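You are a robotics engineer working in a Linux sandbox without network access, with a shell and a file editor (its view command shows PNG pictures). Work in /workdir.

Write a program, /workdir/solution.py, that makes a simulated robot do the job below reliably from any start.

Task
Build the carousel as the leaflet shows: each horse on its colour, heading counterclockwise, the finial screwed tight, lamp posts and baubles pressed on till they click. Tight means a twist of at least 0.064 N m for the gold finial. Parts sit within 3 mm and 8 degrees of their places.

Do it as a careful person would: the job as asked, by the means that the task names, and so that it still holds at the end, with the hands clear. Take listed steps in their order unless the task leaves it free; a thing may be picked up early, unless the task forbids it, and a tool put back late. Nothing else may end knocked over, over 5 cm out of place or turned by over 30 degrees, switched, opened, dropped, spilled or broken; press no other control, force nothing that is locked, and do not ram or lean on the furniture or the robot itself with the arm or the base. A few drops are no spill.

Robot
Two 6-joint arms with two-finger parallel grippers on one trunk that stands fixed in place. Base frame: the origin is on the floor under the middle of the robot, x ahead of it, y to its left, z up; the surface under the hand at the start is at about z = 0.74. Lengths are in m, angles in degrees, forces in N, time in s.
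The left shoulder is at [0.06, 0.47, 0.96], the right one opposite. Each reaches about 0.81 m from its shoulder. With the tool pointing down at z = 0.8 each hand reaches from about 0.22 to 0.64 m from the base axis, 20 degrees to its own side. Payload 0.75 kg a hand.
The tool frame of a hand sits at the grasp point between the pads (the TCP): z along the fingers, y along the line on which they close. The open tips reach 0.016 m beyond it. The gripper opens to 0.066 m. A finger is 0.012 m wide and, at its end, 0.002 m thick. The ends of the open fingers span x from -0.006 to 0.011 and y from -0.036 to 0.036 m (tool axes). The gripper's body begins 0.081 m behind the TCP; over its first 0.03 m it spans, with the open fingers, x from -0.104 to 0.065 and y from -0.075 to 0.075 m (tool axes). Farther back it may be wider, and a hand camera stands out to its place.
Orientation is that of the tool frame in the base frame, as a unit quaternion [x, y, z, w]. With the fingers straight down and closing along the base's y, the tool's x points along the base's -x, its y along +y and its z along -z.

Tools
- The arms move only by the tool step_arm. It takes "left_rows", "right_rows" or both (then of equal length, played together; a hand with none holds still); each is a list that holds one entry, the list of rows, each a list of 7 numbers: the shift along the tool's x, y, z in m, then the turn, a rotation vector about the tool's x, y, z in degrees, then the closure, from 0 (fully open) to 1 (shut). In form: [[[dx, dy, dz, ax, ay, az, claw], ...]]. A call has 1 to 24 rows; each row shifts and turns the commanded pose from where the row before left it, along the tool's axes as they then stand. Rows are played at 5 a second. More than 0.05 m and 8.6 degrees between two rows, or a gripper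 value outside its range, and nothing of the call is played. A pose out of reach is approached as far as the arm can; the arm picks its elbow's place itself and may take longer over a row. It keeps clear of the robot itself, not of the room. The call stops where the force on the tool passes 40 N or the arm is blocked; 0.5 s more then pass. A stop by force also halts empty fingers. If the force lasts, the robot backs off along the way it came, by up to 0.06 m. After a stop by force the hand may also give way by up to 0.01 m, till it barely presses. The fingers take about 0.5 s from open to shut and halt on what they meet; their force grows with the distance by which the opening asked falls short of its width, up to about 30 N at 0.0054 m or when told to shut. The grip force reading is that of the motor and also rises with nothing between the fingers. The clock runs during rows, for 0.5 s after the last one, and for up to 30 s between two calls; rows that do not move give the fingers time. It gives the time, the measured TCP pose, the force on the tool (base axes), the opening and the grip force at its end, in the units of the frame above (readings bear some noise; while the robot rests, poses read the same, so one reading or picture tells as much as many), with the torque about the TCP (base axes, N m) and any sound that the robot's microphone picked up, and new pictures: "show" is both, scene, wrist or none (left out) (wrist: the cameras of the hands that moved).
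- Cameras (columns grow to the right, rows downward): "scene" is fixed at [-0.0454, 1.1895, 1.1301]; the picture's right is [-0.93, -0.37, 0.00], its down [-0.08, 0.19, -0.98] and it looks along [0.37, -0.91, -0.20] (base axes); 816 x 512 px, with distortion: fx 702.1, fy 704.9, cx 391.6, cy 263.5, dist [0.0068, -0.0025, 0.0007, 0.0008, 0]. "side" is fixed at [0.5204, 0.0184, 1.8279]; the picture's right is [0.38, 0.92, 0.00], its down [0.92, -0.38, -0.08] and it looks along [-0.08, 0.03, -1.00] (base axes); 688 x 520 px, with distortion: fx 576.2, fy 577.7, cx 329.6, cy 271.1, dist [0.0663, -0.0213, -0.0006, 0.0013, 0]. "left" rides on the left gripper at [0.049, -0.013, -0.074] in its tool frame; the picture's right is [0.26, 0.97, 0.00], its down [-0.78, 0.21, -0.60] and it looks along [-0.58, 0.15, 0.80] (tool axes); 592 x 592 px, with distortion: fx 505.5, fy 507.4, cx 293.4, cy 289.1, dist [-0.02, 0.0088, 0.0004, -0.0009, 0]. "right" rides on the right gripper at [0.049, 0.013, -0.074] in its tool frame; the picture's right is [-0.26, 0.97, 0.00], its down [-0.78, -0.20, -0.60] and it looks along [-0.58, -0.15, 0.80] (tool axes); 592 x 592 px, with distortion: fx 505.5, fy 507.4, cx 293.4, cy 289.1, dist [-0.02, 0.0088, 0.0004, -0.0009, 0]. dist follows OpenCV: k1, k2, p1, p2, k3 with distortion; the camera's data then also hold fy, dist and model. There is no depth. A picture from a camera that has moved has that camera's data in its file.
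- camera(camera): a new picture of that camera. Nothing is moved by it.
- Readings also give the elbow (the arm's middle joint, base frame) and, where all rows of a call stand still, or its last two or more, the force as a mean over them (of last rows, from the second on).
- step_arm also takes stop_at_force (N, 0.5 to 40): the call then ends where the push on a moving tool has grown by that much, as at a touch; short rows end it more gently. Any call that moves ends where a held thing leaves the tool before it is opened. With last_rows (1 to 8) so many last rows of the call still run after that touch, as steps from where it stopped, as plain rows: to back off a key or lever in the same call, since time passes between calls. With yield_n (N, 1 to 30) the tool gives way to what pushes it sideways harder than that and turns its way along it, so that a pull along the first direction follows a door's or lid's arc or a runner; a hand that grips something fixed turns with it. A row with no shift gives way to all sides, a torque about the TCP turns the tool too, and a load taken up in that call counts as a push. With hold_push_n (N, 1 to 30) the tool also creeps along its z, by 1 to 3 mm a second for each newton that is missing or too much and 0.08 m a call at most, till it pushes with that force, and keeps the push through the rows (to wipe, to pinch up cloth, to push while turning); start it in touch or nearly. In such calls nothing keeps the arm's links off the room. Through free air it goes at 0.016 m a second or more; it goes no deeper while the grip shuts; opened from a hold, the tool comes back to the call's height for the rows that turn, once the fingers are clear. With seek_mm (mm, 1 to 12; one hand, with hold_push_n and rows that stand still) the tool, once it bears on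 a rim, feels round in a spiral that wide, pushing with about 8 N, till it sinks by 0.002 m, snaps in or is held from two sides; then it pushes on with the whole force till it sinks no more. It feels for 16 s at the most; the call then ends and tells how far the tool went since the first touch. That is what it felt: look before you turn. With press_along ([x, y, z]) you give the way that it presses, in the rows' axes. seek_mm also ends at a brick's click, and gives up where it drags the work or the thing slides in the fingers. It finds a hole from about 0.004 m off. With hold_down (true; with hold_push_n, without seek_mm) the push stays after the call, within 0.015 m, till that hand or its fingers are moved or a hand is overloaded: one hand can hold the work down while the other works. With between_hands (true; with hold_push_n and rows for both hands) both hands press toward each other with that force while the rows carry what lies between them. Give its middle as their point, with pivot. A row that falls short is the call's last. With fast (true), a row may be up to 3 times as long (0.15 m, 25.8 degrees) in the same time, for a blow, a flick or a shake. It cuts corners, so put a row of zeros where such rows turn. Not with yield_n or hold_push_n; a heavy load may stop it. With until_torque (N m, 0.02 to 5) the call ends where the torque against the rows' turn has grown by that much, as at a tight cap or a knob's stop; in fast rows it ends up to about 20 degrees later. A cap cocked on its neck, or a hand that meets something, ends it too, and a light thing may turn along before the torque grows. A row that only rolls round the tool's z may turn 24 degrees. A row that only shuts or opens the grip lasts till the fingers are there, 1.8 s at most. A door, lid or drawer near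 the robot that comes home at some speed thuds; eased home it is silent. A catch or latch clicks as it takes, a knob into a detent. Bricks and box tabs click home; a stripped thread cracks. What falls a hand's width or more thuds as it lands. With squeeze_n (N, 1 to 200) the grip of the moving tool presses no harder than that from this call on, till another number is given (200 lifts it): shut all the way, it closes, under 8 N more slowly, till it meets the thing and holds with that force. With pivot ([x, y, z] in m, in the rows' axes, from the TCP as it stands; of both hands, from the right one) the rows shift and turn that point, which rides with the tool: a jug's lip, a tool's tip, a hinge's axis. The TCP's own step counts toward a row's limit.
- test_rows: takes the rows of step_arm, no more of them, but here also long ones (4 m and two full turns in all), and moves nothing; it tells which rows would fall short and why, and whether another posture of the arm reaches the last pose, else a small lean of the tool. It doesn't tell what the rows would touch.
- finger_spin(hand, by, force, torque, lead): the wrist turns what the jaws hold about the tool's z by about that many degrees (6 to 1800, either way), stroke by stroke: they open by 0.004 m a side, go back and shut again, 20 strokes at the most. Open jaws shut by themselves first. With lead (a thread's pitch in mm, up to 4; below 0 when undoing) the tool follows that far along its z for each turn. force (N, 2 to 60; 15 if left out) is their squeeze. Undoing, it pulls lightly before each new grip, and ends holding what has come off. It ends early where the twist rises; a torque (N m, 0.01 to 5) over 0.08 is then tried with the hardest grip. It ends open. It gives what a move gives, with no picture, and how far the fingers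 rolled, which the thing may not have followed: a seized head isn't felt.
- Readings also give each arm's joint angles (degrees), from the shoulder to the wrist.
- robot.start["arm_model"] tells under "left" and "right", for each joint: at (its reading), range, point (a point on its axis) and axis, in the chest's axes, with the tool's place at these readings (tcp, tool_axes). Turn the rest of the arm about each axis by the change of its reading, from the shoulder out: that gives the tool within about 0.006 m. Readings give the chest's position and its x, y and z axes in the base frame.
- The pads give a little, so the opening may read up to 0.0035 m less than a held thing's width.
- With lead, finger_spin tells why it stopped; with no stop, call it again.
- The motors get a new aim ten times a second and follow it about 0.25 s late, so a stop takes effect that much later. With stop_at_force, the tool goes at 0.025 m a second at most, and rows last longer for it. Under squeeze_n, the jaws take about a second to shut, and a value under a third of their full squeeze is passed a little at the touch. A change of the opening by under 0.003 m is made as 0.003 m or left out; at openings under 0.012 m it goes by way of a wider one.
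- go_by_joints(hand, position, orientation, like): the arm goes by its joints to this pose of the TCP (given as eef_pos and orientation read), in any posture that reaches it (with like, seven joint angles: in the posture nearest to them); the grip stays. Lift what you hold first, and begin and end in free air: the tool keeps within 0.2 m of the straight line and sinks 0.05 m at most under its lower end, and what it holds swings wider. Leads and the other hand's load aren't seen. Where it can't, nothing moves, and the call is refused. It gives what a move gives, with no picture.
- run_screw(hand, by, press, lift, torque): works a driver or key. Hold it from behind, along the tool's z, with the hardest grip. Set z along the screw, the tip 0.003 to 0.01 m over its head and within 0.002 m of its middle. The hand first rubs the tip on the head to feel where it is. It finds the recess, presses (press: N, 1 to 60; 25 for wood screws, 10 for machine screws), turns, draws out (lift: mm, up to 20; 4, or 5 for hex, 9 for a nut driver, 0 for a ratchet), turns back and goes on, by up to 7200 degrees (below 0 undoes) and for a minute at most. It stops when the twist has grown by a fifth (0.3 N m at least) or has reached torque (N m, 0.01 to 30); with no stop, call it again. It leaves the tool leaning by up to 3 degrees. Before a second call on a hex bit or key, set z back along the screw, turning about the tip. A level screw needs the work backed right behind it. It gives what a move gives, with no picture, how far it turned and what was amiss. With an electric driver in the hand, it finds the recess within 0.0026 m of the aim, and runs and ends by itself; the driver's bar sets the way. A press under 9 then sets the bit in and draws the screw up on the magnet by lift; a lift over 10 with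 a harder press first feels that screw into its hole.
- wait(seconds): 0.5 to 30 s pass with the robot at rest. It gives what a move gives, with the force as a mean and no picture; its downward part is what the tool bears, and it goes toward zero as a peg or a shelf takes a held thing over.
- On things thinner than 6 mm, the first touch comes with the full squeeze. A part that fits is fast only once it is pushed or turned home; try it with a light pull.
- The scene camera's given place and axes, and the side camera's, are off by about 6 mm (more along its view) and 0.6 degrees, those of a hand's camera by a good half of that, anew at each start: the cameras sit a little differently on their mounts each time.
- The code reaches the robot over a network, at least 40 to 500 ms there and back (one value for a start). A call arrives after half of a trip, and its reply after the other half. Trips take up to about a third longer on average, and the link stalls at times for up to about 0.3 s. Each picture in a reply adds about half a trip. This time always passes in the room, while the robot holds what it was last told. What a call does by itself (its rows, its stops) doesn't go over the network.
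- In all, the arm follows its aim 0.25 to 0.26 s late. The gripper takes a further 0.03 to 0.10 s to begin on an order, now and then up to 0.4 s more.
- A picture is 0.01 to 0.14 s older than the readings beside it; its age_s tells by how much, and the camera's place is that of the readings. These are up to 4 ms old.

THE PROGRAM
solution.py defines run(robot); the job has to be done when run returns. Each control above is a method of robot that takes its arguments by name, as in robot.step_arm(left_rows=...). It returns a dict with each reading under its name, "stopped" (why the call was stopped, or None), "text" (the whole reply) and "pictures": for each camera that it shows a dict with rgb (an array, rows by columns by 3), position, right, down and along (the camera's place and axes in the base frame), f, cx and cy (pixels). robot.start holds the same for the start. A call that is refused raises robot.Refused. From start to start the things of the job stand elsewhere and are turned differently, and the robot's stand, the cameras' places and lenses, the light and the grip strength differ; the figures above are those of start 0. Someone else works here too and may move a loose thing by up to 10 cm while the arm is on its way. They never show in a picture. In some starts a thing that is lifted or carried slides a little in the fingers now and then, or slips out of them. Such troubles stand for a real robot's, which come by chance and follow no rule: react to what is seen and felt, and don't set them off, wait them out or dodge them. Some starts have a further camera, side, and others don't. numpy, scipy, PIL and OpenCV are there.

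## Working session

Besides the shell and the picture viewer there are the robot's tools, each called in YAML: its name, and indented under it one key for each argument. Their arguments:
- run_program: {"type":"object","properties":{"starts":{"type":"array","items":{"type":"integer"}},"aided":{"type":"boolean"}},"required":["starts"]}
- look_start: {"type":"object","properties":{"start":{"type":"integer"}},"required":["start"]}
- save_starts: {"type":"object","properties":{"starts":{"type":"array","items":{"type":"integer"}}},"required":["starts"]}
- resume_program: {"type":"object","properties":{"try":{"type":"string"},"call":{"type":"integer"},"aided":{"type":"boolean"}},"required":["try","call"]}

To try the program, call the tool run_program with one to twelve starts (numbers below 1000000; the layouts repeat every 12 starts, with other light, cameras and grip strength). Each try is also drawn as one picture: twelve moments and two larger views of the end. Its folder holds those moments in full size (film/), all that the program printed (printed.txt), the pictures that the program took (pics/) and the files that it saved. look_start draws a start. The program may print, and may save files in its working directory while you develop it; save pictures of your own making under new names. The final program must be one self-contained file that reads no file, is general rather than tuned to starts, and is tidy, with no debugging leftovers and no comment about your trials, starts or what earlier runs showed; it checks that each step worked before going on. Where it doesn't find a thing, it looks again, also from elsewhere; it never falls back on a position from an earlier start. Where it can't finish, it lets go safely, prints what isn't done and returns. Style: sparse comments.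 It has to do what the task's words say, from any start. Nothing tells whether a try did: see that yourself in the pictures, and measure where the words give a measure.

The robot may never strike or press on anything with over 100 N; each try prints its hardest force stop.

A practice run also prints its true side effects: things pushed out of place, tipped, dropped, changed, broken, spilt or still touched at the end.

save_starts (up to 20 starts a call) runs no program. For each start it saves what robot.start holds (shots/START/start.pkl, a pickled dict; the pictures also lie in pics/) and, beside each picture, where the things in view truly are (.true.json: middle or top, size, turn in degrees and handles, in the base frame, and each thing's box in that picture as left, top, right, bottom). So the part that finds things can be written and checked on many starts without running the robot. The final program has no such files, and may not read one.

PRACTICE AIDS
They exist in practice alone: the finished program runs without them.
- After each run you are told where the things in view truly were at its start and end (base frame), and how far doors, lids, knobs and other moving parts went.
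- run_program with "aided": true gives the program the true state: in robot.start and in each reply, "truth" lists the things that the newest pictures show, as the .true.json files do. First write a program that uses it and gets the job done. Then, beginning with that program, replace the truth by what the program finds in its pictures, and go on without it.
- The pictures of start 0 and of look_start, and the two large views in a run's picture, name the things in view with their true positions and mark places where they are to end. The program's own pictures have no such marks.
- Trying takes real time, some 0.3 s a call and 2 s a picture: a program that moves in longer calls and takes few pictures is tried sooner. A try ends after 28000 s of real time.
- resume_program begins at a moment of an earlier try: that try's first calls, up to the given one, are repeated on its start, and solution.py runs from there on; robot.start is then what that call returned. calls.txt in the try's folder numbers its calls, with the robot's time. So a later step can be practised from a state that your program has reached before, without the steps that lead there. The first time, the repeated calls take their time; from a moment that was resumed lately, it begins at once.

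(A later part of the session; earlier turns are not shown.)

```bash
cd /workdir && sed -n 1090,1620p solution.py
```

```text
# ---------------------------------------------------------------- finding the parts

class Kind:
    """A sort of part. `period` is the turn about its axis after which it is the same (0: round), `rests` are the
    tilts at which it stands or lies, `mouth` is how deep it goes into or onto its place, `grip` is the height and
    width of the piece that the fingers take, and `pinches` are height, width, least and greatest skew of the odd
    grips that do for moving it."""

    def __init__(self, name, shape, colour, period, rests, mouth, grip, pinches=()):
        self.name, self.shape, self.colour = name, shape, colour
        self.period, self.rests, self.mouth = period * DEG, np.array(rests) * DEG, mouth * MM
        self.grip_height, self.width = np.array(grip) * MM
        self.pinches = np.reshape(pinches, (-1, 4)) * (MM, MM, DEG, DEG)


POST = Kind("lamp post", post_shape(), GOLD, 0, (0, 90, 90, 90, 70, 110), 5.3, (34, 13.4),
            [(4, 13.6, 0, 25), (32, 13.4, 0, 25), (38, 13.4, 0, 25), (23, 46, 78, 90)])
BAUBLE = Kind("bauble", bauble_shape(), PURPLE, 0, (0, 84, 84, 84, 50, 138, 180), 4.8, (12.5, 16),
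              [(14.3, 16.3, 0, 30), (14.3, 16.3, 30, 90)])
FINIAL = Kind("finial", finial_shape(), GOLD, 0, (0, 86, 86, 108), 2, (8, 24), [(6, 24, 0, 25), (22, 15.6, 0, 30)])
LOWER = Kind("lower column", column_shape(TEAL), TEAL, 90, (0, 90, 90, 180), 10, (43, 34), [(30, 34, 0, 15), (17, 34, 0, 15)])
UPPER = Kind("upper column", column_shape(WHITE), WHITE, 90, (0, 90), 10, (43, 34), [(30, 34, 0, 15)])
CANOPY = Kind("canopy", canopy_shape(), PINK, 90, (0, 0, 8), 54, (38, 30))
HORSES = [Kind(f"{name} horse", horse_shape(colour), colour, 360, (0, 90), 10, (81, 4), [(27, 4, 0, 15)])
          for name, colour in zip(("purple", "white", "pink", "teal"), PATCHES)]
HORSE_RESTS = np.array([(0, 0), (0, 180), (90, 90), (90, -90), (90, 180), (73, 0)]) * DEG
COLUMNS = LOWER, UPPER
# The squat parts look much the same however they are turned about these points.
BULKS = {BAUBLE: shift(z=11.5 * MM), FINIAL: shift(z=6.3 * MM)}
SEARCH_ORDER = [CANOPY, HORSES[0], HORSES[2], HORSES[3], LOWER, UPPER, HORSES[1], BAUBLE, FINIAL, POST]
SEARCH_AREA = np.dstack([FLOOR_PLAN, ground(FLOOR_PLAN)])[1::3, 1::3]


def facing(period, pose, goal):
    """The goal, turned about its axis by whole periods (0: by any angle) to be nearest to this attitude."""
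    angle = np.arctan2(*(inv(goal) @ pose)[1::-1, 0])
    return goal @ turn(Z, period * round(angle / period) if period else angle)


def socketed(poses):
    return (norm(poses[..., None, :2, 3] - TRAY_SOCKETS, axis=-1).min(-1) < 8 * MM) & (poses[..., 2, 2] > 0.99)


def dropped(shape, poses):
    """The poses lowered or raised till the shape touches the ground or the floor of a socket."""
    points = apply(poses, shape.tips)
    return shift(z=(ground(points) - points[..., 2]).max(1) - SOCKET_DEPTH * socketed(poses)) @ poses


def likeness(shape, poses, views, count=90):
    """For each pose, how well the pictures show the shape's colours there and not beside it; 1 at best."""
    owner = shape.owner[:count]
    points, colours = apply(poses, shape.points[:count]), shape.colours[owner]
    normals = shape.normals[owner] @ np.swapaxes(poses[:, :3, :3], 1, 2)
    agreed, seen = np.zeros((2, 2, len(poses)))
    for view in views:
        facing = (unit(view.pose[:3, 3] - points) * normals).sum(-1)
        pixels = view.project(np.array([points, points + 3 * MM * normals]))
        weight = np.clip([3 * facing, 1.6 - 4 * np.abs(facing)], 0, 1) * view.shows(pixels) * (colours < OTHER)
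        agreed, seen = agreed + (view.share(pixels, colours) * weight).sum(2), seen + weight.sum(2)
    inside, beside = agreed / (seen + 0.02 * len(owner) * (1 + len(views)))
    return inside - 0.6 * beside


def best_views(point, views, count):
    """The nearest views that show this point."""
    showing = [v for v in views if v.shows(v.project(point + 0.008 * np.eye(4, 3, -1))).any()]
    return sorted(showing, key=lambda v: norm(v.pose[:3, 3] - point))[:count]


def poll(points, views, colours):
    """The share of the views that show one of these colours at each point."""
    votes, voters = 0, 0.4
    for view in views:
        pixels = view.project(points)
        shown = view.shows(pixels) & (unit(view.pose[:3, 3] - points)[..., 2] > 0.35)
        votes, voters = votes + sum(view.share(pixels, colour) for colour in colours) * shown, voters + shown
    return np.float32(votes / voters)


def disc_mask(radius):
    return cv2.getStructuringElement(cv2.MORPH_ELLIPSE, (2 * radius + 1,) * 2)


def colour_spots(colour, views, area, count):
    """Places above these cells of the search area where the views agree on a colour; white counts only near gold."""
    points = SEARCH_AREA[area] + np.array([7, 17, 30, 46])[:, None, None] * (0, 0, MM)
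    votes = np.zeros((len(points), *area.shape), np.float32)
    votes[:, area] = np.maximum(poll(points, views, [colour]) - 0.5 * poll(points, views, [WOOD, GREY]), 0)
    if colour == WHITE:
        gold = np.zeros_like(votes[0])
        gold[area] = poll(points, views, [GOLD]).max(0)
        votes *= np.minimum(cv2.dilate(gold, disc_mask(6)) / 0.4, 1)
    votes = np.array([cv2.GaussianBlur(layer, (0, 0), 0.6) for layer in votes])
    top = votes.max(0)
    peaks = (top >= cv2.dilate(top, disc_mask(3))) & (top > 0.12) & area
    return points[votes.argmax(0)[peaks], np.flatnonzero(peaks[area])][np.argsort(-top[peaks])[:count]]


def guess_poses(kind, spot, views, count=400):
    """Resting poses of a part about this spot that look most like the pictures, and the best likeness."""
    shape = kind.shape
    spins, tilts = RANDOM.uniform(0, 2 * np.pi, (2, count)), RANDOM.choice(kind.rests, count)
    if kind in HORSES:
        tilts, spins[1] = RANDOM.choice(HORSE_RESTS, count).T
    poses = turn(Z, spins[0]) @ turn(Y, tilts) @ turn(Z, spins[1])
    anchors = RANDOM.choice(shape.points[shape.colours[shape.owner] == kind.colour], (count, 2)).mean(1)
    poses[:, :3, 3] = spot - apply(poses, anchors[:, None])[:, 0]
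    poses = dropped(shape, poses)
    scores = likeness(shape, poses, views, 50)
    return poses[np.argsort(-scores)[:32]], scores.max()


def climb(shape, poses, views):
    """Slides and turns each pose on the ground toward more likeness, keeping fewer and fewer of them."""
    for size, keep in ((1, 24), (0.8, 16), (0.7, 10), (0.5, 6), (0.35, 4), (0.25, 3)):
        steps = size * RANDOM.normal(0, 1, (3, len(poses), 200 // len(poses)))
        steps[:, :, 0] = 0
        middles = apply(poses, shape.middle[None])
        tries = shift(*steps[:2] * (2.5 * MM + shape.radius / 25)) @ shift(*middles.T).swapaxes(0, 1) @ turn(
            Z, steps[2] * 7 * MM / shape.radius) @ shift(*-middles.T).swapaxes(0, 1) @ poses[:, None]
        tries = dropped(shape, tries.reshape(-1, 4, 4))
        scores = likeness(shape, tries, views).reshape(len(poses), -1)
        best = np.argsort(-scores.max(1))[:keep]
        poses = tries.reshape(len(poses), -1, 4, 4)[best, scores[best].argmax(1)]
    return poses, scores[best].max(1)


def anchored(kind, start, spread=(5, 5, 5, 10, 10, 10), axes=None):
    """A prior for fit_shape that holds a part near the pose `start`, with this spread in mm and degrees
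    along and about the frame `axes`, or about the part's middle."""
    middle = shift(*kind.shape.middle)
    axes = shift(*(start @ middle)[:3, 3]) if axes is None else axes
    spread = np.array(spread) * np.repeat([MM, DEG], 3)

    def prior(pose):
        lever = np.eye(6)
        lever[:3, 3:] = np.cross(axes[:3, 3] - (pose @ middle)[:3, 3], np.eye(3))
        root = np.kron(np.eye(2), axes[:3, :3].T) @ lever / spread[:, None]
        stiffness = root.T @ root
        if not kind.period:
            stiffness[3:, 3:] += 1e6 * np.outer(pose[:3, 2], pose[:3, 2])
        return stiffness, gap(pose @ middle, start @ middle)
    return prior


def best_fit(fits):
    return max(fits, key=lambda fit: fit[1])


def search(kind, views, things, wanted, area, on_deck):
    """Poses of up to so many parts of a kind, in views that are covered by the things known so far."""
    found, guesses, shape = [], [], kind.shape
    for spot in colour_spots(kind.colour, views, area, 10 + 3 * wanted):
        near = best_views(spot, views, 5)
        if near:
            guesses.append((*guess_poses(kind, spot, near, 1500 if kind in HORSES else 400), near))
    guesses.sort(key=lambda guess: -guess[1])
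    fits = []
    for poses, _, near in guesses[:5 + 2 * wanted]:
        poses, scores = climb(shape, poses, near)
        if scores[0] > 0.2:
            starts = [poses[0], *(p for p in poses[1:] if norm(p[:3, 2] - poses[0][:3, 2]) > 0.4)]
            fits += [refine(kind, right_way_round(kind, start, near), near, things)
                     for start in starts + look_alikes(kind, poses[0])]
    for pose, quality in sorted(fits, key=lambda fit: -fit[1]):
        good = quality > 0.55 and pose[2, 3] > TRAY_Z / 2 if on_deck else quality > 0.35
        if len(found) < wanted and good and not any(overlap(shape, pose, shape, other) for other in found):
            found.append(pose)
    return found


def look_alikes(kind, pose):
    """Poses that are easily taken for this one."""
    if kind in BULKS:
        turns = [turn(Z, heading * DEG) @ turn(Y, tilt) for tilt in np.unique(kind.rests)
                 for heading in range(0, 360, 45 if np.sin(tilt) > 0.1 else 360)]
        return list(dropped(kind.shape, shift(*(pose @ BULKS[kind])[:3, 3]) @ turns @ inv(BULKS[kind])))
    if kind is POST and abs(pose[2, 2]) < 0.85 or kind in HORSES:
        middle = apply(pose, kind.shape.middle[None])[0]
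        return [shift(*middle) @ turn(Z, np.pi) @ shift(*-middle) @ pose]
    if kind is UPPER and pose[2, 2] < 0.85:
        barrel = apply(pose, [BARREL.middle])[0]
        return list(shift(*barrel) @ turn(Z, np.array([-25, 25, 155, 180, 205]) * DEG) @ shift(*-barrel) @ pose)
    return [pose @ turn(Z, 45 * DEG)] if kind is CANOPY else []


def right_way_round(kind, pose, views):
    """A part's pose, end for end if it is the lower column and the views show its pale tenon at the other end."""
    def paleness(pose):
        points, total = apply(pose, np.c_[disc(4), [10] * 16] * MM), 0
        for view in views:
            pixels = view.project(points)
            weight = np.clip(unit(points - view.pose[:3, 3]) @ pose[:3, 2] - 0.15, 0, 0.5) * view.shows(pixels)
            total += weight @ (view.share(pixels, PALE) + view.share(pixels, WOOD) - 0.4)
        return total

    other = pose @ shift(z=60 * MM) @ turn(X, np.pi)
    return dropped(kind.shape, other[None])[0] if kind is LOWER and paleness(other) > paleness(pose) + 0.3 else pose


def refine(kind, start, views, things, prior=None, reaches=(7, 4, 3, 2)):
    """Fits a part's edges; gives the pose and how good it is, from 0 to 1."""
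    near = [(shape, pose) for shape, pose in things if norm(pose[:3, 3] - start[:3, 3]) < 0.3]
    pose, met, _, _ = fit_shape(kind.shape, start, views[:4], prior or anchored(kind, start), near, reaches)
    return pose, np.sqrt(met * max(likeness(kind.shape, pose[None], views, 300)[0], 0))


def squared(kind, pose, views, others, trust):
    """A column's pose, turned about its axis till its square ends lie on edges in the pictures.

    `trust` favours the turn that it has."""
    key = Shape([(corners, index % OTHER) for index, (corners, _) in enumerate(key_faces(kind.colour))])
    turns = np.arange(-45, 45)[:, None] * DEG
    poses = pose @ turn(Z, turns[:, 0])
    scores = np.zeros(len(poses))
    for view in views:
        shade = cv2.GaussianBlur(np.log(np.float32(view.rgb) + 20), (0, 0), 0.7)
        for index, turned in enumerate(poses):
            points, normals, _ = view.outline(key, turned, [(BARREL, pose), *others], 1.5)
            if len(points):
                a, b = (cv2.remap(shade, np.float32(view.project(points) + k * normals)[None], None, cv2.INTER_LINEAR)[0]
                        for k in (-1, 1))
                scores[index] += (np.sqrt(norm(a - b, axis=1).clip(0, 0.4)) - 0.22).sum()
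    return poses[np.argmax(cv2.GaussianBlur(scores[:, None], (0, 0), 1.2)[:, 0] * (1 + trust * bell(turns, 6 * DEG)))]


def overlap(shape, pose, other, other_pose):
    """Whether two shapes stand in the same place."""
    distances = cKDTree(apply(other_pose, other.points)).query(apply(pose, shape.points[:200]))[0]
    return (distances < 2.5 * MM).mean() > 0.2


# ---------------------------------------------------------------- grips

SLANTS = np.array([0, 15, 25, 33, 40, 47, 54, 62, 75, 90, 105, 120, 135, -15, -25, -33, -40, -47, -54, -62, -75, -90,
                   -105, -120, -135]) * DEG
SLANT_COSTS = np.where(np.abs(SLANTS) > 80 * DEG, np.inf, 0.5 * SLANTS ** 2)
SPIN_STEP = 7.5 * DEG
SPINS = turn(Z, np.arange(48) * SPIN_STEP)
FINGER_ROOM, RELEASE_ROOM, HOVER, LINE_UP = np.array([11, 5, 35, 12]) * MM
HOP_COST = 3.0


def holds(kind, on_its_side=False):
    """For each slant of the fingers against a part's axis, the part's pose in the hand that pinches it.

    At positive slants the camera is above the fingers when the part is upright."""
    sin, cos = np.abs(np.sin(SLANTS)), np.cos(SLANTS)
    depth = kind.width / 2 if kind not in HORSES else 6 * MM if on_its_side else 20 * MM
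    beyond = np.minimum(8 * MM * sin, depth - MM - PAD_HALF * np.abs(cos))
    height = kind.grip_height - PAD_HALF * (1 - sin) * np.sign(cos)
    return shift(*PAD_END) @ turn(Y, np.pi - SLANTS) @ shift(np.sign(SLANTS) * beyond, 0, -height)


def grips(kind, poses):
    """The hand's pose for each pose of a part, slant and spin."""
    return np.reshape([pose @ SPINS @ inv(holds(kind, abs(pose[2, 1]) > 0.5))[:, None] for pose in poses],
                      (-1, len(SLANTS), len(SPINS), 4, 4))


def levelled(kind, pose):
    """A round part's pose, turned about its axis till its y axis is level."""
    return pose if kind.period else pose @ turn(Z, np.arctan2(-pose[2, 1], -pose[2, 0]))


def effort(arm, tools, terrain, opening, rise=HOVER / 2):
    """A cost for working at each of these tool poses, which are reached from above; infinite where it cannot be."""
    shape, tools = tools.shape[:-2], tools.reshape(-1, 4, 4)
    cost = np.where(tools[:, 2, 2] < 0.1, 0, np.inf)
    q = arm.joints(tools)
    cost += arm.cost(q) + 0.3 * arm.cost(arm.joints(raised(tools, rise), q))
    good = np.isfinite(cost)
    good[good] = terrain.clears(tools[good], opening)
    good[good] = terrain.spares(arm, q[good])
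    cost[good] += 1.0 * ~terrain.clears(tools[good], opening, 3 * MM)
    cost[good] += 0.6 * (terrain.headroom(tools[good], BODY_POINTS, 20 * MM) < 5 * MM)
    return np.where(good, cost, np.inf).reshape(shape)


def alike(kind, costs):
    """The least of the costs of spins that give the same grip."""
    return costs.reshape(*costs.shape[:-1], -1, round(kind.period / SPIN_STEP) or 1).min(-2)


def symmetries(kind):
    return SPINS[::round(kind.period / SPIN_STEP) or 1]


def attitudes(azimuths, leans, spins):
    """Turns of the tool in which its fingers close about level."""
    azimuth, lean, spin = combos(azimuths, leans, spins) * DEG
    poses = turn(Z, azimuth) @ turn(Y, np.pi - lean) @ turn(Z, spin)
    return poses[np.abs(poses[:, 2, 1]) < 0.4]


def odd_grips(part, turns, depths):
    """Yields sets of grips with these turns that do for moving a part: tool poses, their opening and their costs."""
    skews = np.arcsin(np.minimum(np.abs(turns[:, :3, 1] @ part.pose[:3, 2]), 1))
    for height, width, least, greatest in part.kind.pinches:
        for most, depth in itertools.product((greatest,) if least else (8 * DEG, greatest), depths):
            chosen = (skews >= least) & (skews <= most)
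            tools = shift(*apply(part.pose, [(0, 0, height)])[0]) @ turns[chosen] @ shift(-PAD_END[0], 0, -depth * MM)
            costs = 2 * np.minimum(skews[chosen], 0.6) + 3 * np.abs(tools[:, 2, 1]) + 0.5 * tools[:, 2, 2] + 0.2 * depth - 1.6
            if len(tools):
                yield tools, width + 8 * MM + 15 * MM * np.sin(most - least), costs


def any_grip(part, arm, terrain):
    """The best of the odd grips: its cost, the tool's pose and the opening."""
    best = np.inf, None, None
    turns = attitudes(range(0, 360, 10), range(0, 60, 5), range(0, 360, 10))
    if part.kind in HORSES:
        turns = turns[np.abs(turns[:, :3, 2] @ part.pose[:3, 2]) < 0.4]
    for tools, opening, costs in odd_grips(part, turns, (10.5, 13)):
        costs = costs + effort(arm, tools, terrain, opening) + 2.5 * (part.kind in HORSES)
        if costs.min() < best[0]:
            best = costs.min(), tools[costs.argmin()], opening
    return best


def efforts(kind, poses, arms, terrain, room, rise=HOVER / 2):
    """The effort for each arm, pose of a part, slant and spin."""
    return np.array([effort(arm, grips(kind, poses), terrain, kind.width + room, rise) for arm in arms])


def best_grip(part, arms, terrain, ahead=0.0, onward=(0.5, 0.5)):
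    """The cheapest grip on a part: its cost, the arm, the tool's pose and the opening.

    `ahead` holds the costs that follow each arm, slant and spin, `onward` those that follow each arm's odd grips."""
    kind, options = part.kind, []
    pose = levelled(kind, part.pose)
    tools = grips(kind, [pose])[0]
    if kind in HORSES:
        forward, _, upward = np.moveaxis(tools[..., :3, 2] @ pose[:3, :3], -1, 0)
        head_in_way, out_of_sight = (forward < -0.3) & (upward > -0.2), tools[..., 2, 0] < -0.92
        ahead = ahead + np.where(head_in_way, np.inf, 4 * np.maximum(upward + 0.2, 0)) + 2 * out_of_sight
    for room, penalty in ((FINGER_ROOM, 0), (7 * MM, 0.7)):
        costs = efforts(kind, pose[None], arms, terrain, room)[:, 0] + ahead + 6 * np.abs(tools[..., 2, 1]) + penalty
        side, slant, spin = np.unravel_index(costs.argmin(), costs.shape)
        options.append((costs.min(), arms[side], tools[slant, spin], kind.width + room))
    for arm, later in zip(arms, onward):
        if min(option[0] for option in options) > later + 1.5:
            cost, tool, opening = any_grip(part, arm, terrain)
            options.append((cost + later, arm, tool, opening))
    return min(options, key=lambda option: option[0])


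def best_pose(arm, poses, terrain, room, extra=0.0, rise=HOVER / 2):
    """Of these poses for the part in the hand and their equals, the cheapest: its cost, index and pose."""
    if not len(poses):
        return np.inf, None, None
    poses = poses[:, None] @ symmetries(arm.part.kind)
    costs = effort(arm, poses @ inv(arm.hold), terrain, arm.opening + room, rise) + np.reshape(extra, (-1, 1))
    index = np.unravel_index(costs.argmin(), costs.shape)
    return costs[index], index[0], poses[index]


def remote(points, arms):
    """Whether these points lie near the end of the arms' reach or near the nook behind the deck."""
    reach = np.min([norm(points[..., :2] - arm.base[:2, 3], axis=-1) for arm in arms], 0)
    return (reach > 0.61) | (norm(points[..., :2] - KEY_SPOT[:2], axis=-1) < 0.17)


def free_spots(radius, arms, terrain, whim=0.0):
    """Places on free, level ground near either arm and between them; `whim` varies the choice."""
    heights = terrain.heights
    level = np.abs(heights - ground(FLOOR_PLAN)) + cv2.morphologyEx(heights, cv2.MORPH_GRADIENT, disc_mask(1)) < MM
    level[tuple(cells(TRAY_SOCKETS).T)] = False
    level &= (FLOOR_PLAN[..., 0] > -0.29) & (np.abs(FLOOR_PLAN[..., 1]) < 0.55) & ~remote(FLOOR_PLAN, arms)
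    spare = CELL * cv2.distanceTransform(np.uint8(level & (heights < -0.02)), cv2.DIST_L2, 3) - radius
    fair = np.where(spare > 8 * MM, np.minimum(spare, 0.045), -9) - 0.03 * norm(FLOOR_PLAN - (-0.1, 0), axis=2)
    fair += whim * cv2.resize(RANDOM.normal(size=(20, 36)), fair.shape[::-1], interpolation=cv2.INTER_CUBIC)
    off = np.array([np.abs(norm(FLOOR_PLAN - arm.base[:2, 3], axis=2) - 0.48) for arm in arms])
    scores = [fair - 0.3 * remoteness for remoteness in (*off, off.max(0))]
    return [FLOOR_PLAN[np.unravel_index(score.argmax(), score.shape)] for score in scores if score.max() > -1]


def resting_places(part, arms, terrain):
    """Poses in which a part can be put down: standing, and lying if it lies now.

    For a part that has been put down again and again, other spots are tried."""
    kind, lying = part.kind, part.pose[2, 2] < 0.8
    turns = list(turn(Z, np.arange(0, kind.period or 1e-6, 30 * DEG)))
    if lying and kind is not CANOPY:
        spin = np.arctan2(part.pose[2, 1], -part.pose[2, 0])
        turns += list(turn(Z, np.arange(0, 360, 30) * DEG) @ turn(Y, kind.rests[1]) @ turn(Z, spin))
    radius = kind.shape.radius if lying or kind is CANOPY else 20 * MM
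    spots = free_spots(radius, arms, terrain, 4 * MM * np.clip(part.moves - 2, 0, 4))
    places = [shift(*spot) @ attitude @ shift(z=-kind.shape.middle[2]) for spot in spots for attitude in turns]
    return dropped(kind.shape, np.reshape(places, (-1, 4, 4)))


class Route:
    """The cheapest way to get a part into a grip that serves all the goals, putting it down and taking it anew if need be."""

    def __init__(self, part, goals, arms, terrain):
        kind = part.kind
        self.places = resting_places(part, arms, terrain)
        rests = alike(kind, efforts(kind, self.places, arms, terrain, FINGER_ROOM))
        ahead = alike(kind, efforts(kind, goals, arms, terrain, RELEASE_ROOM, kind.mouth + LINE_UP)).mean(1)
        ahead = ahead + SLANT_COSTS[:, None]
        wobbly = (self.places[:, 2, 2] > 0.9) * (kind is POST) * 2.0
        for _ in range(3):
            self.worth = (rests + ahead[:, None]).min((0, 2, 3), initial=np.inf) + HOP_COST + wobbly
            ahead = np.minimum(ahead, (rests + self.worth[:, None, None]).min(1, initial=np.inf))
        tilting = np.abs(self.places[:, 2, 2] - part.pose[2, 2])
        onward = (rests.min((2, 3)) + self.worth + 10 * tilting).min(1, initial=np.inf) + 1
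        self.cost, self.arm, self.tool, self.opening = best_grip(
            part, arms, terrain, np.tile(ahead, len(SPINS) // ahead.shape[2]), onward)


def longest_stroke(arm, pose, hold, terrain):
    """The longest row of hand poses that turns the finial clockwise where it stands."""
    tools = np.tile(pose @ SPINS[::-1] @ inv(hold), (2, 1, 1))
    costs, q = effort(arm, tools, terrain, FINIAL.width + FINGER_ROOM), arm.joints(tools)
    best, first = slice(0, 0), 0
    for last in range(len(tools)):
        if costs[last] > 2.5:
            first = last + 1
        elif np.abs(q[last] - q[last - 1]).max() > 20 * DEG:
            first = last
        if best.stop - best.start < last + 1 - first <= 22:
            best = slice(first, last + 1)
    return tools[best]


# ---------------------------------------------------------------- pushing parts out of corners

PUSH_LENGTHS = np.array([12, 22, 34]) * MM
PUSH_GRID = combos(range(-84, 85, 4), range(-240, 241, 4)).T * MM
RAKE_GAP, RAKE_LIFT, RUN_UP, ROLL_ON = np.array([4, 3, 22, 7]) * MM
# At the end of the arms' reach the rake leans back toward the robot.
RAKE_HALVES, RAKE_LEAN = np.array([8, 5]) * MM, 13 * DEG
RAKE_CORNERS = np.c_[combos((-8, 8), (-5, 5), [0]), combos((-2, 2), (-2, 2), [15]), combos((-22, 22), (-6, 6), [30])].T * MM


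class Raking:
    """Plans the pushes that bring a part to where a hand gets at it, from every spot near it.

    A bauble goes where it is pushed; the other parts roll square to their axis or slide along it."""

    def __init__(self, part, arms, terrain):
        self.part, self.terrain = part, terrain
        points = apply(part.pose, part.shape.points[:150])
        self.body = points - np.r_[part.middle[:2], points[:, 2].min()]
        spots = part.middle[:2] + PUSH_GRID[np.argsort(norm(PUSH_GRID, axis=1))]
        spots = np.c_[spots, ground(spots)]
        free = self.free(np.float32(spots[:, None]) + np.float32(self.body * (1, 1, 0.75) + (0, 0, 2.5 * MM)), 0)[1]
        self.spots = spots[np.r_[True, free[1:] & (spots[1:, 2] < 0)]]
        self.axle = part.kind is not BAUBLE and abs(part.pose[2, 2]) < 0.8
        self.headings = np.arctan2(*part.pose[1::-1, 2]) * self.axle + np.arange(0, 360, 90 if self.axle else 15) * DEG
        self.ahead = turn(Z, self.headings)[:, None, :3, 0]
        self.backs = RAKE_GAP - (self.body @ self.ahead[:, 0].T).min(0)
        distance = np.min([norm(self.spots[:, :2] - arm.base[:2, 3], axis=1) for arm in arms], 0)
        self.lean = turn(Y, -RAKE_LEAN * (distance[0] > 0.735))
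        ends, tolls = self.outcomes((np.maximum(distance - 0.72, 0) / 0.02) ** 2)
        blocked = np.where(self.roomy(), 0, np.inf)
        self.worth = 10 * distance + 25 * ~self.easy(arms)
        for _ in range(16):
            self.costs = tolls + self.worth[ends].mean(0)
            self.worth = np.minimum(self.worth, (self.costs + blocked).min((1, 2)))

    def free(self, points, margin):
        """For each set of points, whether it is free from above, and whether it is free at least under the wind-up key."""
        above = self.terrain.height(points, margin) < points[..., 2]
        by_key = (points[..., 2] < KEY_SPOT[2]) & (norm(points[..., :2] - KEY_SPOT[:2], axis=-1) < 17 * MM)
        return above.all(-1), (above | by_key & (norm(points[..., :2], axis=-1) > DECK_RADIUS + margin)).all(-1)

    def outcomes(self, remoteness):
        """For each stray, spot, heading and length of a push the spot where it ends, and what the push costs."""
        spots, tree = self.spots[:, None, None], cKDTree(self.spots[:, :2])
        strays = np.array([-1, 0, 1])[:, None, None, None]
        ways = turn(Z, self.headings[:, None] + strays * (6 if self.axle else 13) * DEG)[..., :2, 0]
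        aims = spots[..., :2] + ways * (PUSH_LENGTHS + ROLL_ON * (strays == 0))[..., None]
        rubs, ends = tree.query(aims)
        rubs += tree.query((spots[..., :2] + aims[1]) / 2)[0]
        perched = (ground(spots[:, 0] + self.body[self.body[:, 2] < 1.5 * MM]) != self.spots[:, 2:]).mean(1)
        tolls = np.maximum(rubs - 5.6 * MM, 0) / (2 * MM) + (4 * perched + remoteness)[ends]
        tolls += 12 * (ground(aims) < spots[..., 2]) + 30 * (self.spots[ends, 2] > spots[..., 2])
        return ends, 1 + tolls.mean(0)

    def rakes(self, heading, quarter, aside):
        """Poses of the rake behind a part at the origin, and whether it would meet the part from there."""
        broad = quarter % 2
        poses = turn(Z, self.headings[heading]) @ shift(-self.backs[heading] - RAKE_HALVES[broad], aside * MM, RAKE_LIFT)
        meets = np.abs(aside) * MM < RAKE_HALVES[1 - broad] - 2.5 * MM + 15 * MM * self.axle * (heading % 2)
        return poses @ turn(Z, quarter * 90 * DEG), meets

    def roomy(self):
        """For each spot, heading and length, whether there is room for the corners of the rake."""
        roomy = np.zeros((len(self.spots), len(self.headings), len(PUSH_LENGTHS)), bool)
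        stations = np.r_[-RUN_UP, -RUN_UP / 2, 0, PUSH_LENGTHS + RAKE_GAP][:, None, None]
        for heading, quarter, aside in itertools.product(range(len(self.headings)), (0, 1), (-15, -5, 0, 5, 15)):
            pose, meets = self.rakes(heading, quarter, aside)
            if meets:
                path = np.float32(stations * self.ahead[heading] + apply(pose, RAKE_CORNERS))
                above, free = self.free(np.float32(self.spots[:, None, None]) + path, 4.5 * MM)
                entry = above[:, 2] | above[:, 0] & free[:, 1] & free[:, 2]
                roomy[:, heading] |= entry[:, None] & np.logical_and.accumulate(free[:, 3:], 1)
        return roomy

    def easy(self, arms):
        """For each spot, whether a hand would get at the part there."""
        offsets = self.spots - self.spots[0]
        probes = offsets[(np.abs(wrap(offsets[:, :2], 12 * MM)) < MM).all(1)]
        good = np.zeros(len(probes), bool)
        turns = attitudes(self.headings[0] / DEG + np.arange(0, 360, 22.5), (20, 35, 47), (0, 180))
        for arm, (tools, opening, costs) in itertools.product(arms, odd_grips(self.part, turns, [10.5])):
            costs = costs + effort(arm, shift(*probes[~good].T)[:, None] @ tools, self.terrain, opening)
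            good[~good] = costs.min(1) < 3.5
        return good[cKDTree(probes).query(offsets, 2)[1]].all(1)

    def pushes(self, rake):
        """The best next pushes with the foot of the shape `rake`: its first and last poses, the part's shift, the costs."""
        options = combos(range(len(self.headings)), range(len(PUSH_LENGTHS)), range(4), (0, 1), (-15, -5, -2, 0, 2, 5, 15))
        heading, length, quarter, run_up, aside = options.astype(int)
        poses, meets = self.rakes(heading, quarter, aside)
        poses[..., :3] = self.lean @ poses[..., :3]
        stations = np.linspace(-RUN_UP * run_up, PUSH_LENGTHS[length] + RAKE_GAP, 6, axis=1)
        paths = shift(*(self.spots[0] + stations[..., None] * self.ahead[heading]).T).swapaxes(0, 1) @ poses[:, None]
        costs = 4 * self.costs[0, heading, length] + 0.8 * (1 - quarter % 2) + 0.1 * np.abs(aside) + 0.5 * run_up
        costs[~meets] = np.inf
        outline = np.float32(np.r_[rake.vertices, rake.points[:150]])
        for margin, penalty in ((1.5 * MM, np.inf), (3 * MM, 8)):
            good = np.flatnonzero(np.isfinite(costs))
            above, free = self.free(apply(np.float32(paths[good]), outline), margin)
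            costs[good[~(above[:, 0] & free.all(1))]] += penalty
        best = np.arange(0, len(costs), 14) + costs.reshape(-1, 14).argmin(1)
        best = best[np.argsort(costs[best])[:min(np.isfinite(costs[best]).sum(), 36)]]
        return paths[best][:, [0, -1]], self.ahead[heading[best], 0] * PUSH_LENGTHS[length[best], None], costs[best]
```

```bash
cd /workdir && sed -n 1620,2050p solution.py
```

```text
        return paths[best][:, [0, -1]], self.ahead[heading[best], 0] * PUSH_LENGTHS[length[best], None], costs[best]


# ---------------------------------------------------------------- the bench as the robot knows it

WORK_AREA = (np.abs(SEARCH_AREA[..., :2] - (-0.06, 0)) < (0.27, 0.56)).all(2)
ON_DECK = norm(SEARCH_AREA[..., :2], axis=2) < DECK_RADIUS
SWEEPS = ([(0.13, 0.02), (0.1, 0.17), (0.1, 0.34), (-0.04, 0.42), (-0.19, 0.36), (-0.03, 0.22), (-0.19, 0.15), (-0.17, -0.02)],
          [(0.12, 0.09), (0.12, 0.26), (0.04, 0.46), (-0.13, 0.48), (-0.25, 0.3), (-0.11, 0.28), (-0.1, 0.1), (-0.26, 0.05)])
DECK_IN_PLACE = DECK, np.eye(4)
RESTING_SPREAD = 6, 6, 1.5, 2, 2, 15
BERTH = shift(*combos((-3, 3), (-3, 3)) * MM)


class Part:
    """One of the things to be fitted; its pose is the last one known."""

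    def __init__(self, kind):
        self.kind, self.shape, self.pose, self.state, self.moves = kind, kind.shape, None, MISSING, 0

    @property
    def middle(self):
        return apply(self.pose, [self.shape.middle])[0]


class Bench:
    """Both arms, the parts and the fixed things around them."""

    def __init__(self, robot):
        self.robot = robot
        self.arms = [Arm(robot, side) for side in ("left", "right")]
        self.parts = [Part(kind) for kind in SEARCH_ORDER for _ in range(4 if kind in (POST, BAUBLE) else 1)]
        self.clutter = np.zeros_like(WORK_AREA)
        self.scenery = np.float32(np.maximum(0.06, TABLE_Z + 1.9 * (FLOOR_PLAN[..., 0] - 0.15)))

    def those(self, state, *kinds):
        return [part for part in self.parts if part.state == state and (not kinds or part.kind in kinds)]

    def things(self, *without):
        """The (shape, pose) pairs of the deck and of the parts that lie about or are fitted."""
        return [DECK_IN_PLACE] + [(p.shape, p.pose) for p in self.those(LOOSE) + self.those(FITTED) if p not in without]

    def around(self, point):
        return [part for part in self.those(LOOSE) if norm(part.middle - point) < part.shape.radius + 5 * MM]

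    def terrain(self, *without):
        """The height map without these parts. Standing horses tip at a touch and get a wider berth."""
        berths = [(horse.shape, offset @ horse.pose) for horse in self.those(LOOSE, *HORSES) + self.those(FITTED, *HORSES)
                  if horse not in without and horse.pose[2, 2] > 0.9 for offset in BERTH]
        return Terrain(self.scenery, self.things(*without) + berths)

    def other(self, arm):
        return self.arms[arm is self.arms[0]]

    def nearer(self, point):
        return min(self.arms, key=lambda arm: norm(arm.base[:2, 3] - point[:2]))

    def surroundings(self, arm):
        other = self.other(arm)
        return Terrain(self.scenery, self.things(), limbs(other) + burden(other))

    def move(self, arm, q):
        """Takes an arm to a posture, round the parts and the other arm."""
        travel(arm, q, self.surroundings(arm))

    def move_to_best(self, arm, postures, costs):
        """Takes an arm to the cheapest of these postures that it can get to; gives its index."""
        for _ in range(min(len(postures), 4)):
            index = costs.argmin()
            try:
                self.move(arm, postures[index])
                return index
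            except NoWay:
                costs = costs + 9 * bell((postures - postures[index]) * JOINT_WEIGHTS, 15 * DEG)
        raise NoWay(f"the {arm.side} camera cannot be brought there")

    def park(self, arm):
        """Takes an arm out of the way, and first the other one if that shuts it in."""
        if np.abs(arm.q - PARKED).max() > 6 * DEG:
            try:
                self.move(arm, PARKED)
            except NoWay:
                self.move(self.other(arm), PARKED)
                self.move(arm, PARKED)

    def open_wide(self, arm):
        """Opens an empty hand, where there is room for that."""
        if arm.claw and not arm.part:
            if not self.terrain().clears(arm.tool()[None], FULL_OPENING, 3 * MM)[0]:
                self.park(arm)
            arm.rest(2, FULL_OPENING)

    def look_at(self, arm, target, distance, sight=DOWN, margin=0.03):
        """Takes a picture of a point, from as near to this line of sight as the arm can."""
        self.park(self.other(arm))
        self.open_wide(arm)
        q, sights, cost = viewpoints(arm, target, distance * np.array([0.85, 1, 1.15]), self.terrain(), margin)
        cost += 6 * (cast(target - 5 * MM * DOWN, -sights, self.things(*self.around(target)))[0] < distance)
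        self.move_to_best(arm, q, cost + 8 * norm(sights - sight, axis=1) ** 2 + 0.2 * norm(q - arm.q, axis=1))
        view = arm.look()
        view.screens += burden(arm)
        return view

    def look_round(self, arm, shots):
        """Pictures for those of the shots (arguments of look_at) that the arm gets to."""
        views = []
        for shot in shots:
            with suppress(NoWay):
                views.append(self.look_at(arm, *shot))
        if not views:
            raise NoWay(f"the {arm.side} camera cannot be brought there")
        return views

    def find_deck(self, arm):
        for target in ((0, 0, 0), (0, 0.15, 0), (0, -0.15, 0), (-0.12, 0, 0), (-0.12, 0.25, 0), (-0.12, -0.25, 0)):
            view = self.look_at(arm, np.array(target), 0.34, margin=0.07)
            guess = spot_deck(view, 0.3, np.arange(0, 360, 10) * DEG)
            sighting = guess is not None and sight_deck(view, guess)
            if sighting:
                arm.stand = inv(guess) @ arm.stand
                arm.calibrate(view.q, *sighting)
                return view
        raise Trouble("the carousel's deck is not to be seen")

    def calibrate(self, arm, count=10):
        """Looks at the deck from postures that differ as much as they can; gives the views."""
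        views = [self.find_deck(arm)]
        terrain, visited = self.terrain(), [arm.q]
        while len(views) < count:
            if len(visited) > 2 * count:
                raise Trouble("the deck is not seen well enough")
            margin = 0.06 if len(views) < 4 else 0.025
            q, sights, cost = viewpoints(arm, np.zeros(3), (0.17, 0.22, 0.28, 0.34), terrain, margin)
            novelty = norm((q[:, None] - visited) * (3, 2, 1.5, 1, 1, 0.8), axis=2).min(1)
            cost = 0.3 * cost + 0.12 * norm(q - arm.q, axis=1) + 9 * (sights[:, 2] > -0.55) - novelty
            visited.append(q[self.move_to_best(arm, q, cost)])
            view = arm.look()
            guess = spot_deck(view, 0.07, np.arange(-8, 9, 4) * DEG)
            sighting = guess is not None and sight_deck(view, guess)
            if sighting:
                arm.calibrate(view.q, *sighting)
                views.append(view)
        for view in views:
            arm.locate(view)
        return views

    def sweep(self, arm, spots):
        """Pictures of this arm's half of the bench."""
        return self.look_round(arm, [(np.array([x, -arm.signs[0] * y, TRAY_Z]), 0.3) for x, y in spots])

    def bareness(self, views):
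        for view in views:
            view.cover([DECK_IN_PLACE])
        return poll(SEARCH_AREA, views, [WOOD, GREY])

    def platform(self):
        """A height map of what the arms stand on."""
        left, right = (arm.base[:3, 3] for arm in self.arms)
        ahead = (FLOOR_PLAN - left[:2]) @ unit(np.cross(left - right, -DOWN))[:2]
        beside = np.minimum(norm(FLOOR_PLAN - left[:2], axis=2), norm(FLOOR_PLAN - right[:2], axis=2))
        return np.select([beside < 0.125, ahead < 0.13], [left[2], left[2] - 0.11], TABLE_Z)

    def map_scenery(self, views):
        """Whatever wide thing hides the table, and is neither deck nor canopy, counts as a steep mound."""
        known = norm(SEARCH_AREA[..., :2], axis=2) < 0.105
        for canopy in self.those(LOOSE, CANOPY):
            known |= norm(SEARCH_AREA[..., :2] - canopy.pose[:2, 3], axis=2) < 0.09
        clutter = cv2.morphologyEx(np.uint8((self.bareness(views) < 0.4) & ~known), cv2.MORPH_OPEN, disc_mask(7))
        clutter |= np.maximum.accumulate(clutter * (SEARCH_AREA[..., 0] > TRAY_HIGH[0]))
        self.clutter = cv2.dilate(clutter, disc_mask(1)) > 0
        wide = cv2.resize(np.uint8(self.clutter), FLOOR_PLAN.shape[1::-1], interpolation=cv2.INTER_NEAREST)
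        mound = 0.01 * wide + 2.2 * CELL * cv2.distanceTransform(wide, cv2.DIST_L2, 3)
        mound = np.minimum(mound, np.where(FLOOR_PLAN[..., 0] > TRAY_HIGH[0], 0.35, 0.11))
        self.scenery = np.float32(np.max([ground(FLOOR_PLAN), TABLE_Z + mound, self.platform()], 0))
        stamp(self.scenery, TRAY, np.eye(4))

    def seek(self, views, kinds=SEARCH_ORDER):
        """Looks in these views for the missing parts, first off the deck and then on it."""
        bare = self.bareness(views)
        busy = (cv2.dilate(np.uint8(bare < 0.5), disc_mask(2)) > 0) & ~self.clutter
        for on_deck, kind in itertools.product((False, True), kinds):
            missing, things = self.those(MISSING, kind), self.things()
            if missing:
                area = ON_DECK if on_deck else WORK_AREA & (bare < 0.3 if kind is CANOPY else busy)
                for view in views:
                    view.cover(things[on_deck:])
                for part, pose in zip(missing, search(kind, views, things, len(missing), area, on_deck)):
                    part.pose, part.state = pose, LOOSE

    def single_out(self, part, views):
        """Covers what hides a part in these views or lies beside it."""
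        for view in views:
            view.cover(not_behind(self.things(part), view.pose[:3, 3], apply(part.pose, part.shape.points[:80])))

    def sight(self, part, views, least=0.4):
        """Sets a part's pose right by close views."""
        kind, things = part.kind, self.things(part)
        self.single_out(part, views)
        near = climb(part.shape, part.pose[None], views)[0][0]
        fits = [refine(kind, start, views, things, anchored(kind, start, RESTING_SPREAD), (12, 7, 4, 3, 2))
                for start in (part.pose, near, *look_alikes(kind, near))]
        pose, quality = best_fit([(fits[0][0], fits[0][1] + 0.04), *fits])
        if quality < least:
            part.state = MISSING
            raise Trouble(f"the {kind.name} is not where it was")
        part.pose = right_way_round(kind, facing(kind.period * (kind not in COLUMNS), part.pose, pose), views)
        part.state = LOOSE

    def review(self, views):
        """Counts those loose parts as missing whose places these views show without them."""
        for part in self.those(LOOSE):
            near = [view for view in views if view.holds(view.project(apply(part.pose, part.shape.points[:20]))).all()]
            for view in near:
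                view.cover(self.things(part))
            near = [view for view in near if view.shows(view.project(apply(part.pose, part.shape.points[:40]))).mean() > 0.7]
            if near and likeness(part.shape, climb(part.shape, part.pose[None], near[:3])[0][:1], near[:3])[0] < 0.15:
                part.state = MISSING

    def survey(self):
        """Calibrates the arms and finds the parts and the things around them."""
        views = []
        for arm in self.arms:
            views += self.calibrate(arm) + self.sweep(arm, SWEEPS[0])
        self.map_bench(views)
        if self.those(MISSING):
            self.map_bench(views + [view for arm in self.arms for view in self.sweep(arm, SWEEPS[1])])

    def map_bench(self, views):
        self.seek(views, [CANOPY])
        self.map_scenery(views)
        self.seek(views)

    def find(self):
        """Looks for the missing parts: about where they were, then all over the bench."""
        views = []
        for part in self.those(MISSING):
            if part.state == MISSING and part.pose is not None:
                spot = np.r_[part.middle[:2], ground(part.middle)]
                near = self.look_round(self.nearer(spot), [(spot, 0.25, unit(DOWN + (x, y, 0)))
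                                                           for x, y in ((-0.2, 0), (0.3, 0.6), (0.3, -0.6))])
                self.review(near)
                with suppress(Trouble):
                    self.sight(part, near, 0.6)
                self.seek(near)
                views += near
        for spots in SWEEPS:
            if self.those(MISSING):
                views += [view for arm in self.arms for view in self.sweep(arm, spots)]
                self.review(views)
                self.seek(views)


# ---------------------------------------------------------------- picking up and putting down

HELD_SPREAD = 3, 0.5, 3, 3, 10, 3
PINCH = shift(PAD_END[0], 0, 10 * MM)


def clamped(shape, hold, opening):
    """A part's pose in the hand once the pads have centred it and set its axis square to them or along them."""
    axis, lengthwise = hold[:3, 2], abs(opening + MM - 2 * shape.middle[2]) < 3 * MM
    squaring = twist(np.r_[0, 0, 0, between(axis, axis * ((0, 1, 0) if lengthwise else (1, 0, 1)))])
    hold = PINCH @ squaring @ inv(PINCH) @ hold
    return shift(y=-apply(hold, [shape.middle])[0, 1]) @ hold


class Hands(Bench):
    """Picks parts up, measures how they sit in the hand and puts them down."""

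    def measure(self, part, pose, views, spread=(3, 3, 3, 5, 5, 5)):
        """Fits a part to close views, from about this pose; gives the pose and how good it is."""
        kind, things = part.kind, self.things(part)
        spread = (*spread[:5], 0.7) if kind in COLUMNS else spread
        starts = pose @ turn(Z if kind is CANOPY else Y, np.array([0, -6, 6] if kind in (CANOPY, *HORSES) else [0]) * DEG)
        return best_fit(refine(kind, start, views, things, anchored(kind, start, spread), (10, 6, 4, 3, 2, 2))
                        for start in starts)

    def square_up(self, column, pose, views, trust=0.15):
        """A column's pose with the turn of its square ends measured anew."""
        turned = squared(column.kind, pose, views, self.things(column), trust)
        return self.measure(column, turned, views, (1, 1, 1, 2, 2, 2))[0]

    def examine(self, column):
        """Finds out how the square ends of a loose column are turned."""
        if socketed(column.pose):
            column.pose = shift(*column.pose[:3, 3])
            return
        arm, end = self.nearer(column.middle), column.pose[:3, 3]
        toward = unit(column.pose[:2, 2] + 0.3 * (end - arm.base[:3, 3])[:2])
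        views = self.look_round(arm, [(end, 0.18, unit(turn(Z, side * 40 * DEG)[:3, :2] @ toward + 0.5 * DOWN), 0.02)
                                      for side in (-1, 1)])
        self.sight(column, views)
        column.pose = self.square_up(column, column.pose, views, 0)

    def go_over(self, arm, tool):
        """Takes a hand to a posture short of a grip from which its camera sees the part."""
        back, rise = combos(range(0, 70, 20), range(10, 120, 10)) * MM
        tools = raised(tool @ shift(z=-back), rise)
        q = arm.joints(tools, arm.joints(tool))
        aside = np.arccos(unit((inv(tools @ arm.mount) @ tool @ PINCH)[:, :3, 3])[:, 2])
        costs = 0.3 * np.minimum(arm.cost(q), 30) + 50 * (np.abs(back - 0.04) + rise) + 15 * np.maximum(aside - 22 * DEG, 0)
        free = self.terrain().passes(arm, q, 12 * MM) & (norm(arm.tool(q) - tools, axis=(1, 2)) < 0.02)
        self.move_to_best(arm, q[free], costs[free])

    def grasp(self, arm, part, tool, opening):
        """Takes a part with this pose of the hand and lifts it; False if a close look shows that it lies otherwise."""
        self.park(self.other(arm))
        self.open_wide(arm)
        known, middle = part.pose, shift(*part.shape.middle)
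        try:
            self.go_over(arm, tool)
            self.sight(part, [arm.look()])
        except Trouble:
            arm.mishaps.append(arm.joints(tool))
            raise
        if (norm(gap(known @ middle, part.pose @ middle).reshape(2, 3), axis=1) > (5 * MM, 10 * DEG)).any():
            return False
        tool = part.pose @ inv(known) @ tool
        above = max(arm.tool()[2, 3] - tool[2, 3], 0.02)
        arm.glide(raised(tool, above), raised(tool, 15 * MM), opening=opening)
        arm.poise(raised(tool, 5 * MM), PAD_END, 2 * MM, 2)
        arm.land(tool)
        arm.confirm(tool, min(3 + len(arm.mishaps), 6) * MM)
        hold = inv(arm.tool()) @ part.pose
        arm.rest(5, 0)
        arm.part, arm.hold, part.state = part, clamped(part.shape, hold, arm.opening), HELD
        arm.lift(above)
        if part.kind not in HORSES:
            self.feel_hold(arm)
        elif arm.opening > 5 * MM:
            raise Trouble("the fingers have missed the horse's pole")
        return True

    def refit_hold(self, arm, views, fit):
        """Measures how the part sits in the hand, even if it has slid or swung there or is held end for end.

        False if it is not made out."""
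        bulk = BULKS.get(arm.part.kind)
        ways = np.array([arm.hold] if bulk is None else [arm.hold, arm.hold @ bulk @ turn(X, np.pi) @ inv(bulk)])
        fits = [fit(pose) for pose in arm.tool() @ ways]
        if best_fit(fits)[1] < 0.6:
            x, z, swing = RANDOM.normal(0, (5 * MM, 5 * MM, 25 * DEG * len(ways)), (1500, 3)).T
            poses = arm.tool() @ PINCH @ shift(x, 0, z) @ turn(Y, swing) @ inv(PINCH) @ RANDOM.choice(ways, len(x))
            fits += [fit(pose) for pose in poses[np.argsort(-likeness(arm.part.shape, poses, views))[:3]]]
        pose, quality = best_fit([(fits[0][0], fits[0][1] + 0.03), *fits])
        if quality > 0.35:
            arm.hold = inv(arm.tool()) @ pose
        return quality > 0.35

    def feel_hold(self, arm):
        """Measures the hold with the hand's own camera."""
        view, kind = arm.look(), arm.part.kind
        view.cover([])
        self.refit_hold(arm, [view], lambda start: refine(
            kind, start, [view], [], anchored(kind, start, HELD_SPREAD, arm.tool() @ PINCH), (16, 10, 6, 4, 3)))

    def hover(self, arm, tool):
        """Brings a hand over this pose, as high as suits the arm."""
        self.park(self.other(arm))
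        heights = np.linspace(HOVER, LINE_UP, 5)
        q = arm.joints(raised(tool, heights), arm.joints(tool))
        self.move(arm, q[np.argmin(np.minimum(arm.cost(q), 9) - 40 * heights)])

    def carry(self, arm, pose):
        """Brings the part in a hand over this pose. A horse swings easily about its thin pole and is measured there."""
        self.hover(arm, pose @ inv(arm.hold))
        if arm.part.kind in HORSES:
            before = arm.hold
            self.feel_hold(arm)
            if norm(gap(before, arm.hold)[3:]) > 10 * DEG:
                raise Trouble(f"the {arm.part.kind.name} has swung in the fingers")

    def let_go(self, arm, part, pose, state):
        part.pose, part.state, arm.part = pose, state, None
        part.moves += 1
        with suppress(Trouble):
            arm.slacken()
        width = max(arm.opening + MM, part.kind.width)
        roomy = self.terrain(part).clears(raised(arm.tool(), 4 * MM)[None], width + FINGER_ROOM)[0]
        arm.rest(3, width + (FINGER_ROOM if roomy else RELEASE_ROOM))
        arm.lift(HOVER, pace=0.01)

    def put_down(self, arm, pose, state=LOOSE):
        self.carry(arm, pose)
        tool = pose @ inv(arm.hold)
        arm.poise(raised(tool, 7 * MM), PAD_END, 2 * MM, 2)
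        arm.land(raised(tool, (0.3 if arm.part.kind in HORSES else -3) * MM))
        arm.confirm(raised(tool, -MM), 10 * MM)
        self.let_go(arm, arm.part, pose, state)

    def set_aside(self, arm):
        """Puts the part in this hand down in the open: at rest if that can be done, or else to be looked for."""
        part, terrain = arm.part, self.terrain()
        part.pose = arm.held()
        places = resting_places(part, self.arms, terrain)
        cost, _, place = best_pose(arm, places, terrain, FINGER_ROOM, 2.0 * (part.kind is POST) * places[:, 2, 2])
        if np.isfinite(cost):
            return self.put_down(arm, place)
        turns = turn(Z, np.arange(0, 360, 30) * DEG)[:, None] @ [part.pose, turn(Y, np.pi) @ arm.hold]
        turns[..., :3, 3] = 0
        places = [shift(*spot) @ turns for spot in free_spots(part.shape.radius, self.arms, terrain)]
        places = dropped(part.shape, np.reshape(places, (-1, 4, 4)) @ shift(*-part.shape.middle))
        places = raised(places, np.array([[0], [5], [10]]) * MM).reshape(-1, 4, 4)
        cost, _, place = best_pose(arm, places, terrain, FINGER_ROOM, 300 * apply(places, [part.shape.middle])[:, 0, 2])
        if not np.isfinite(cost):
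            raise Trouble(f"there is no place to put the {part.kind.name} down")
        self.put_down(arm, place, MISSING)
        self.find()

    def fetch(self, part, goals):
        """Ends with the part in a hand that can bring it to each of the goals; gives that arm."""
        for _ in range(7):
            terrain = self.terrain(part)
            route = Route(part, goals, self.arms, terrain)
            if part.state != LOOSE or not np.isfinite(route.cost):
                raise Trouble(f"no hand can bring the {part.kind.name} to its place")
            rise = part.kind.mouth + LINE_UP
            planned = effort(route.arm, goals @ inv(part.pose) @ route.tool, terrain, part.kind.width + RELEASE_ROOM, rise)
            if self.grasp(route.arm, part, route.tool, route.opening):
                direct = np.mean([best_pose(route.arm, goal[None], terrain, RELEASE_ROOM, rise=rise)[0] for goal in goals])
                if part.kind in HORSES:
                    direct = min(direct, planned.mean())
                onward, _, place = best_pose(route.arm, route.places, terrain, FINGER_ROOM, route.worth)
                if np.isfinite(direct) and direct < onward + 1:
                    return route.arm
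                if np.isfinite(onward):
                    self.put_down(route.arm, place)
                else:
                    self.set_aside(route.arm)
        raise Trouble(f"the {part.kind.name} does not come into a useful grip")
```

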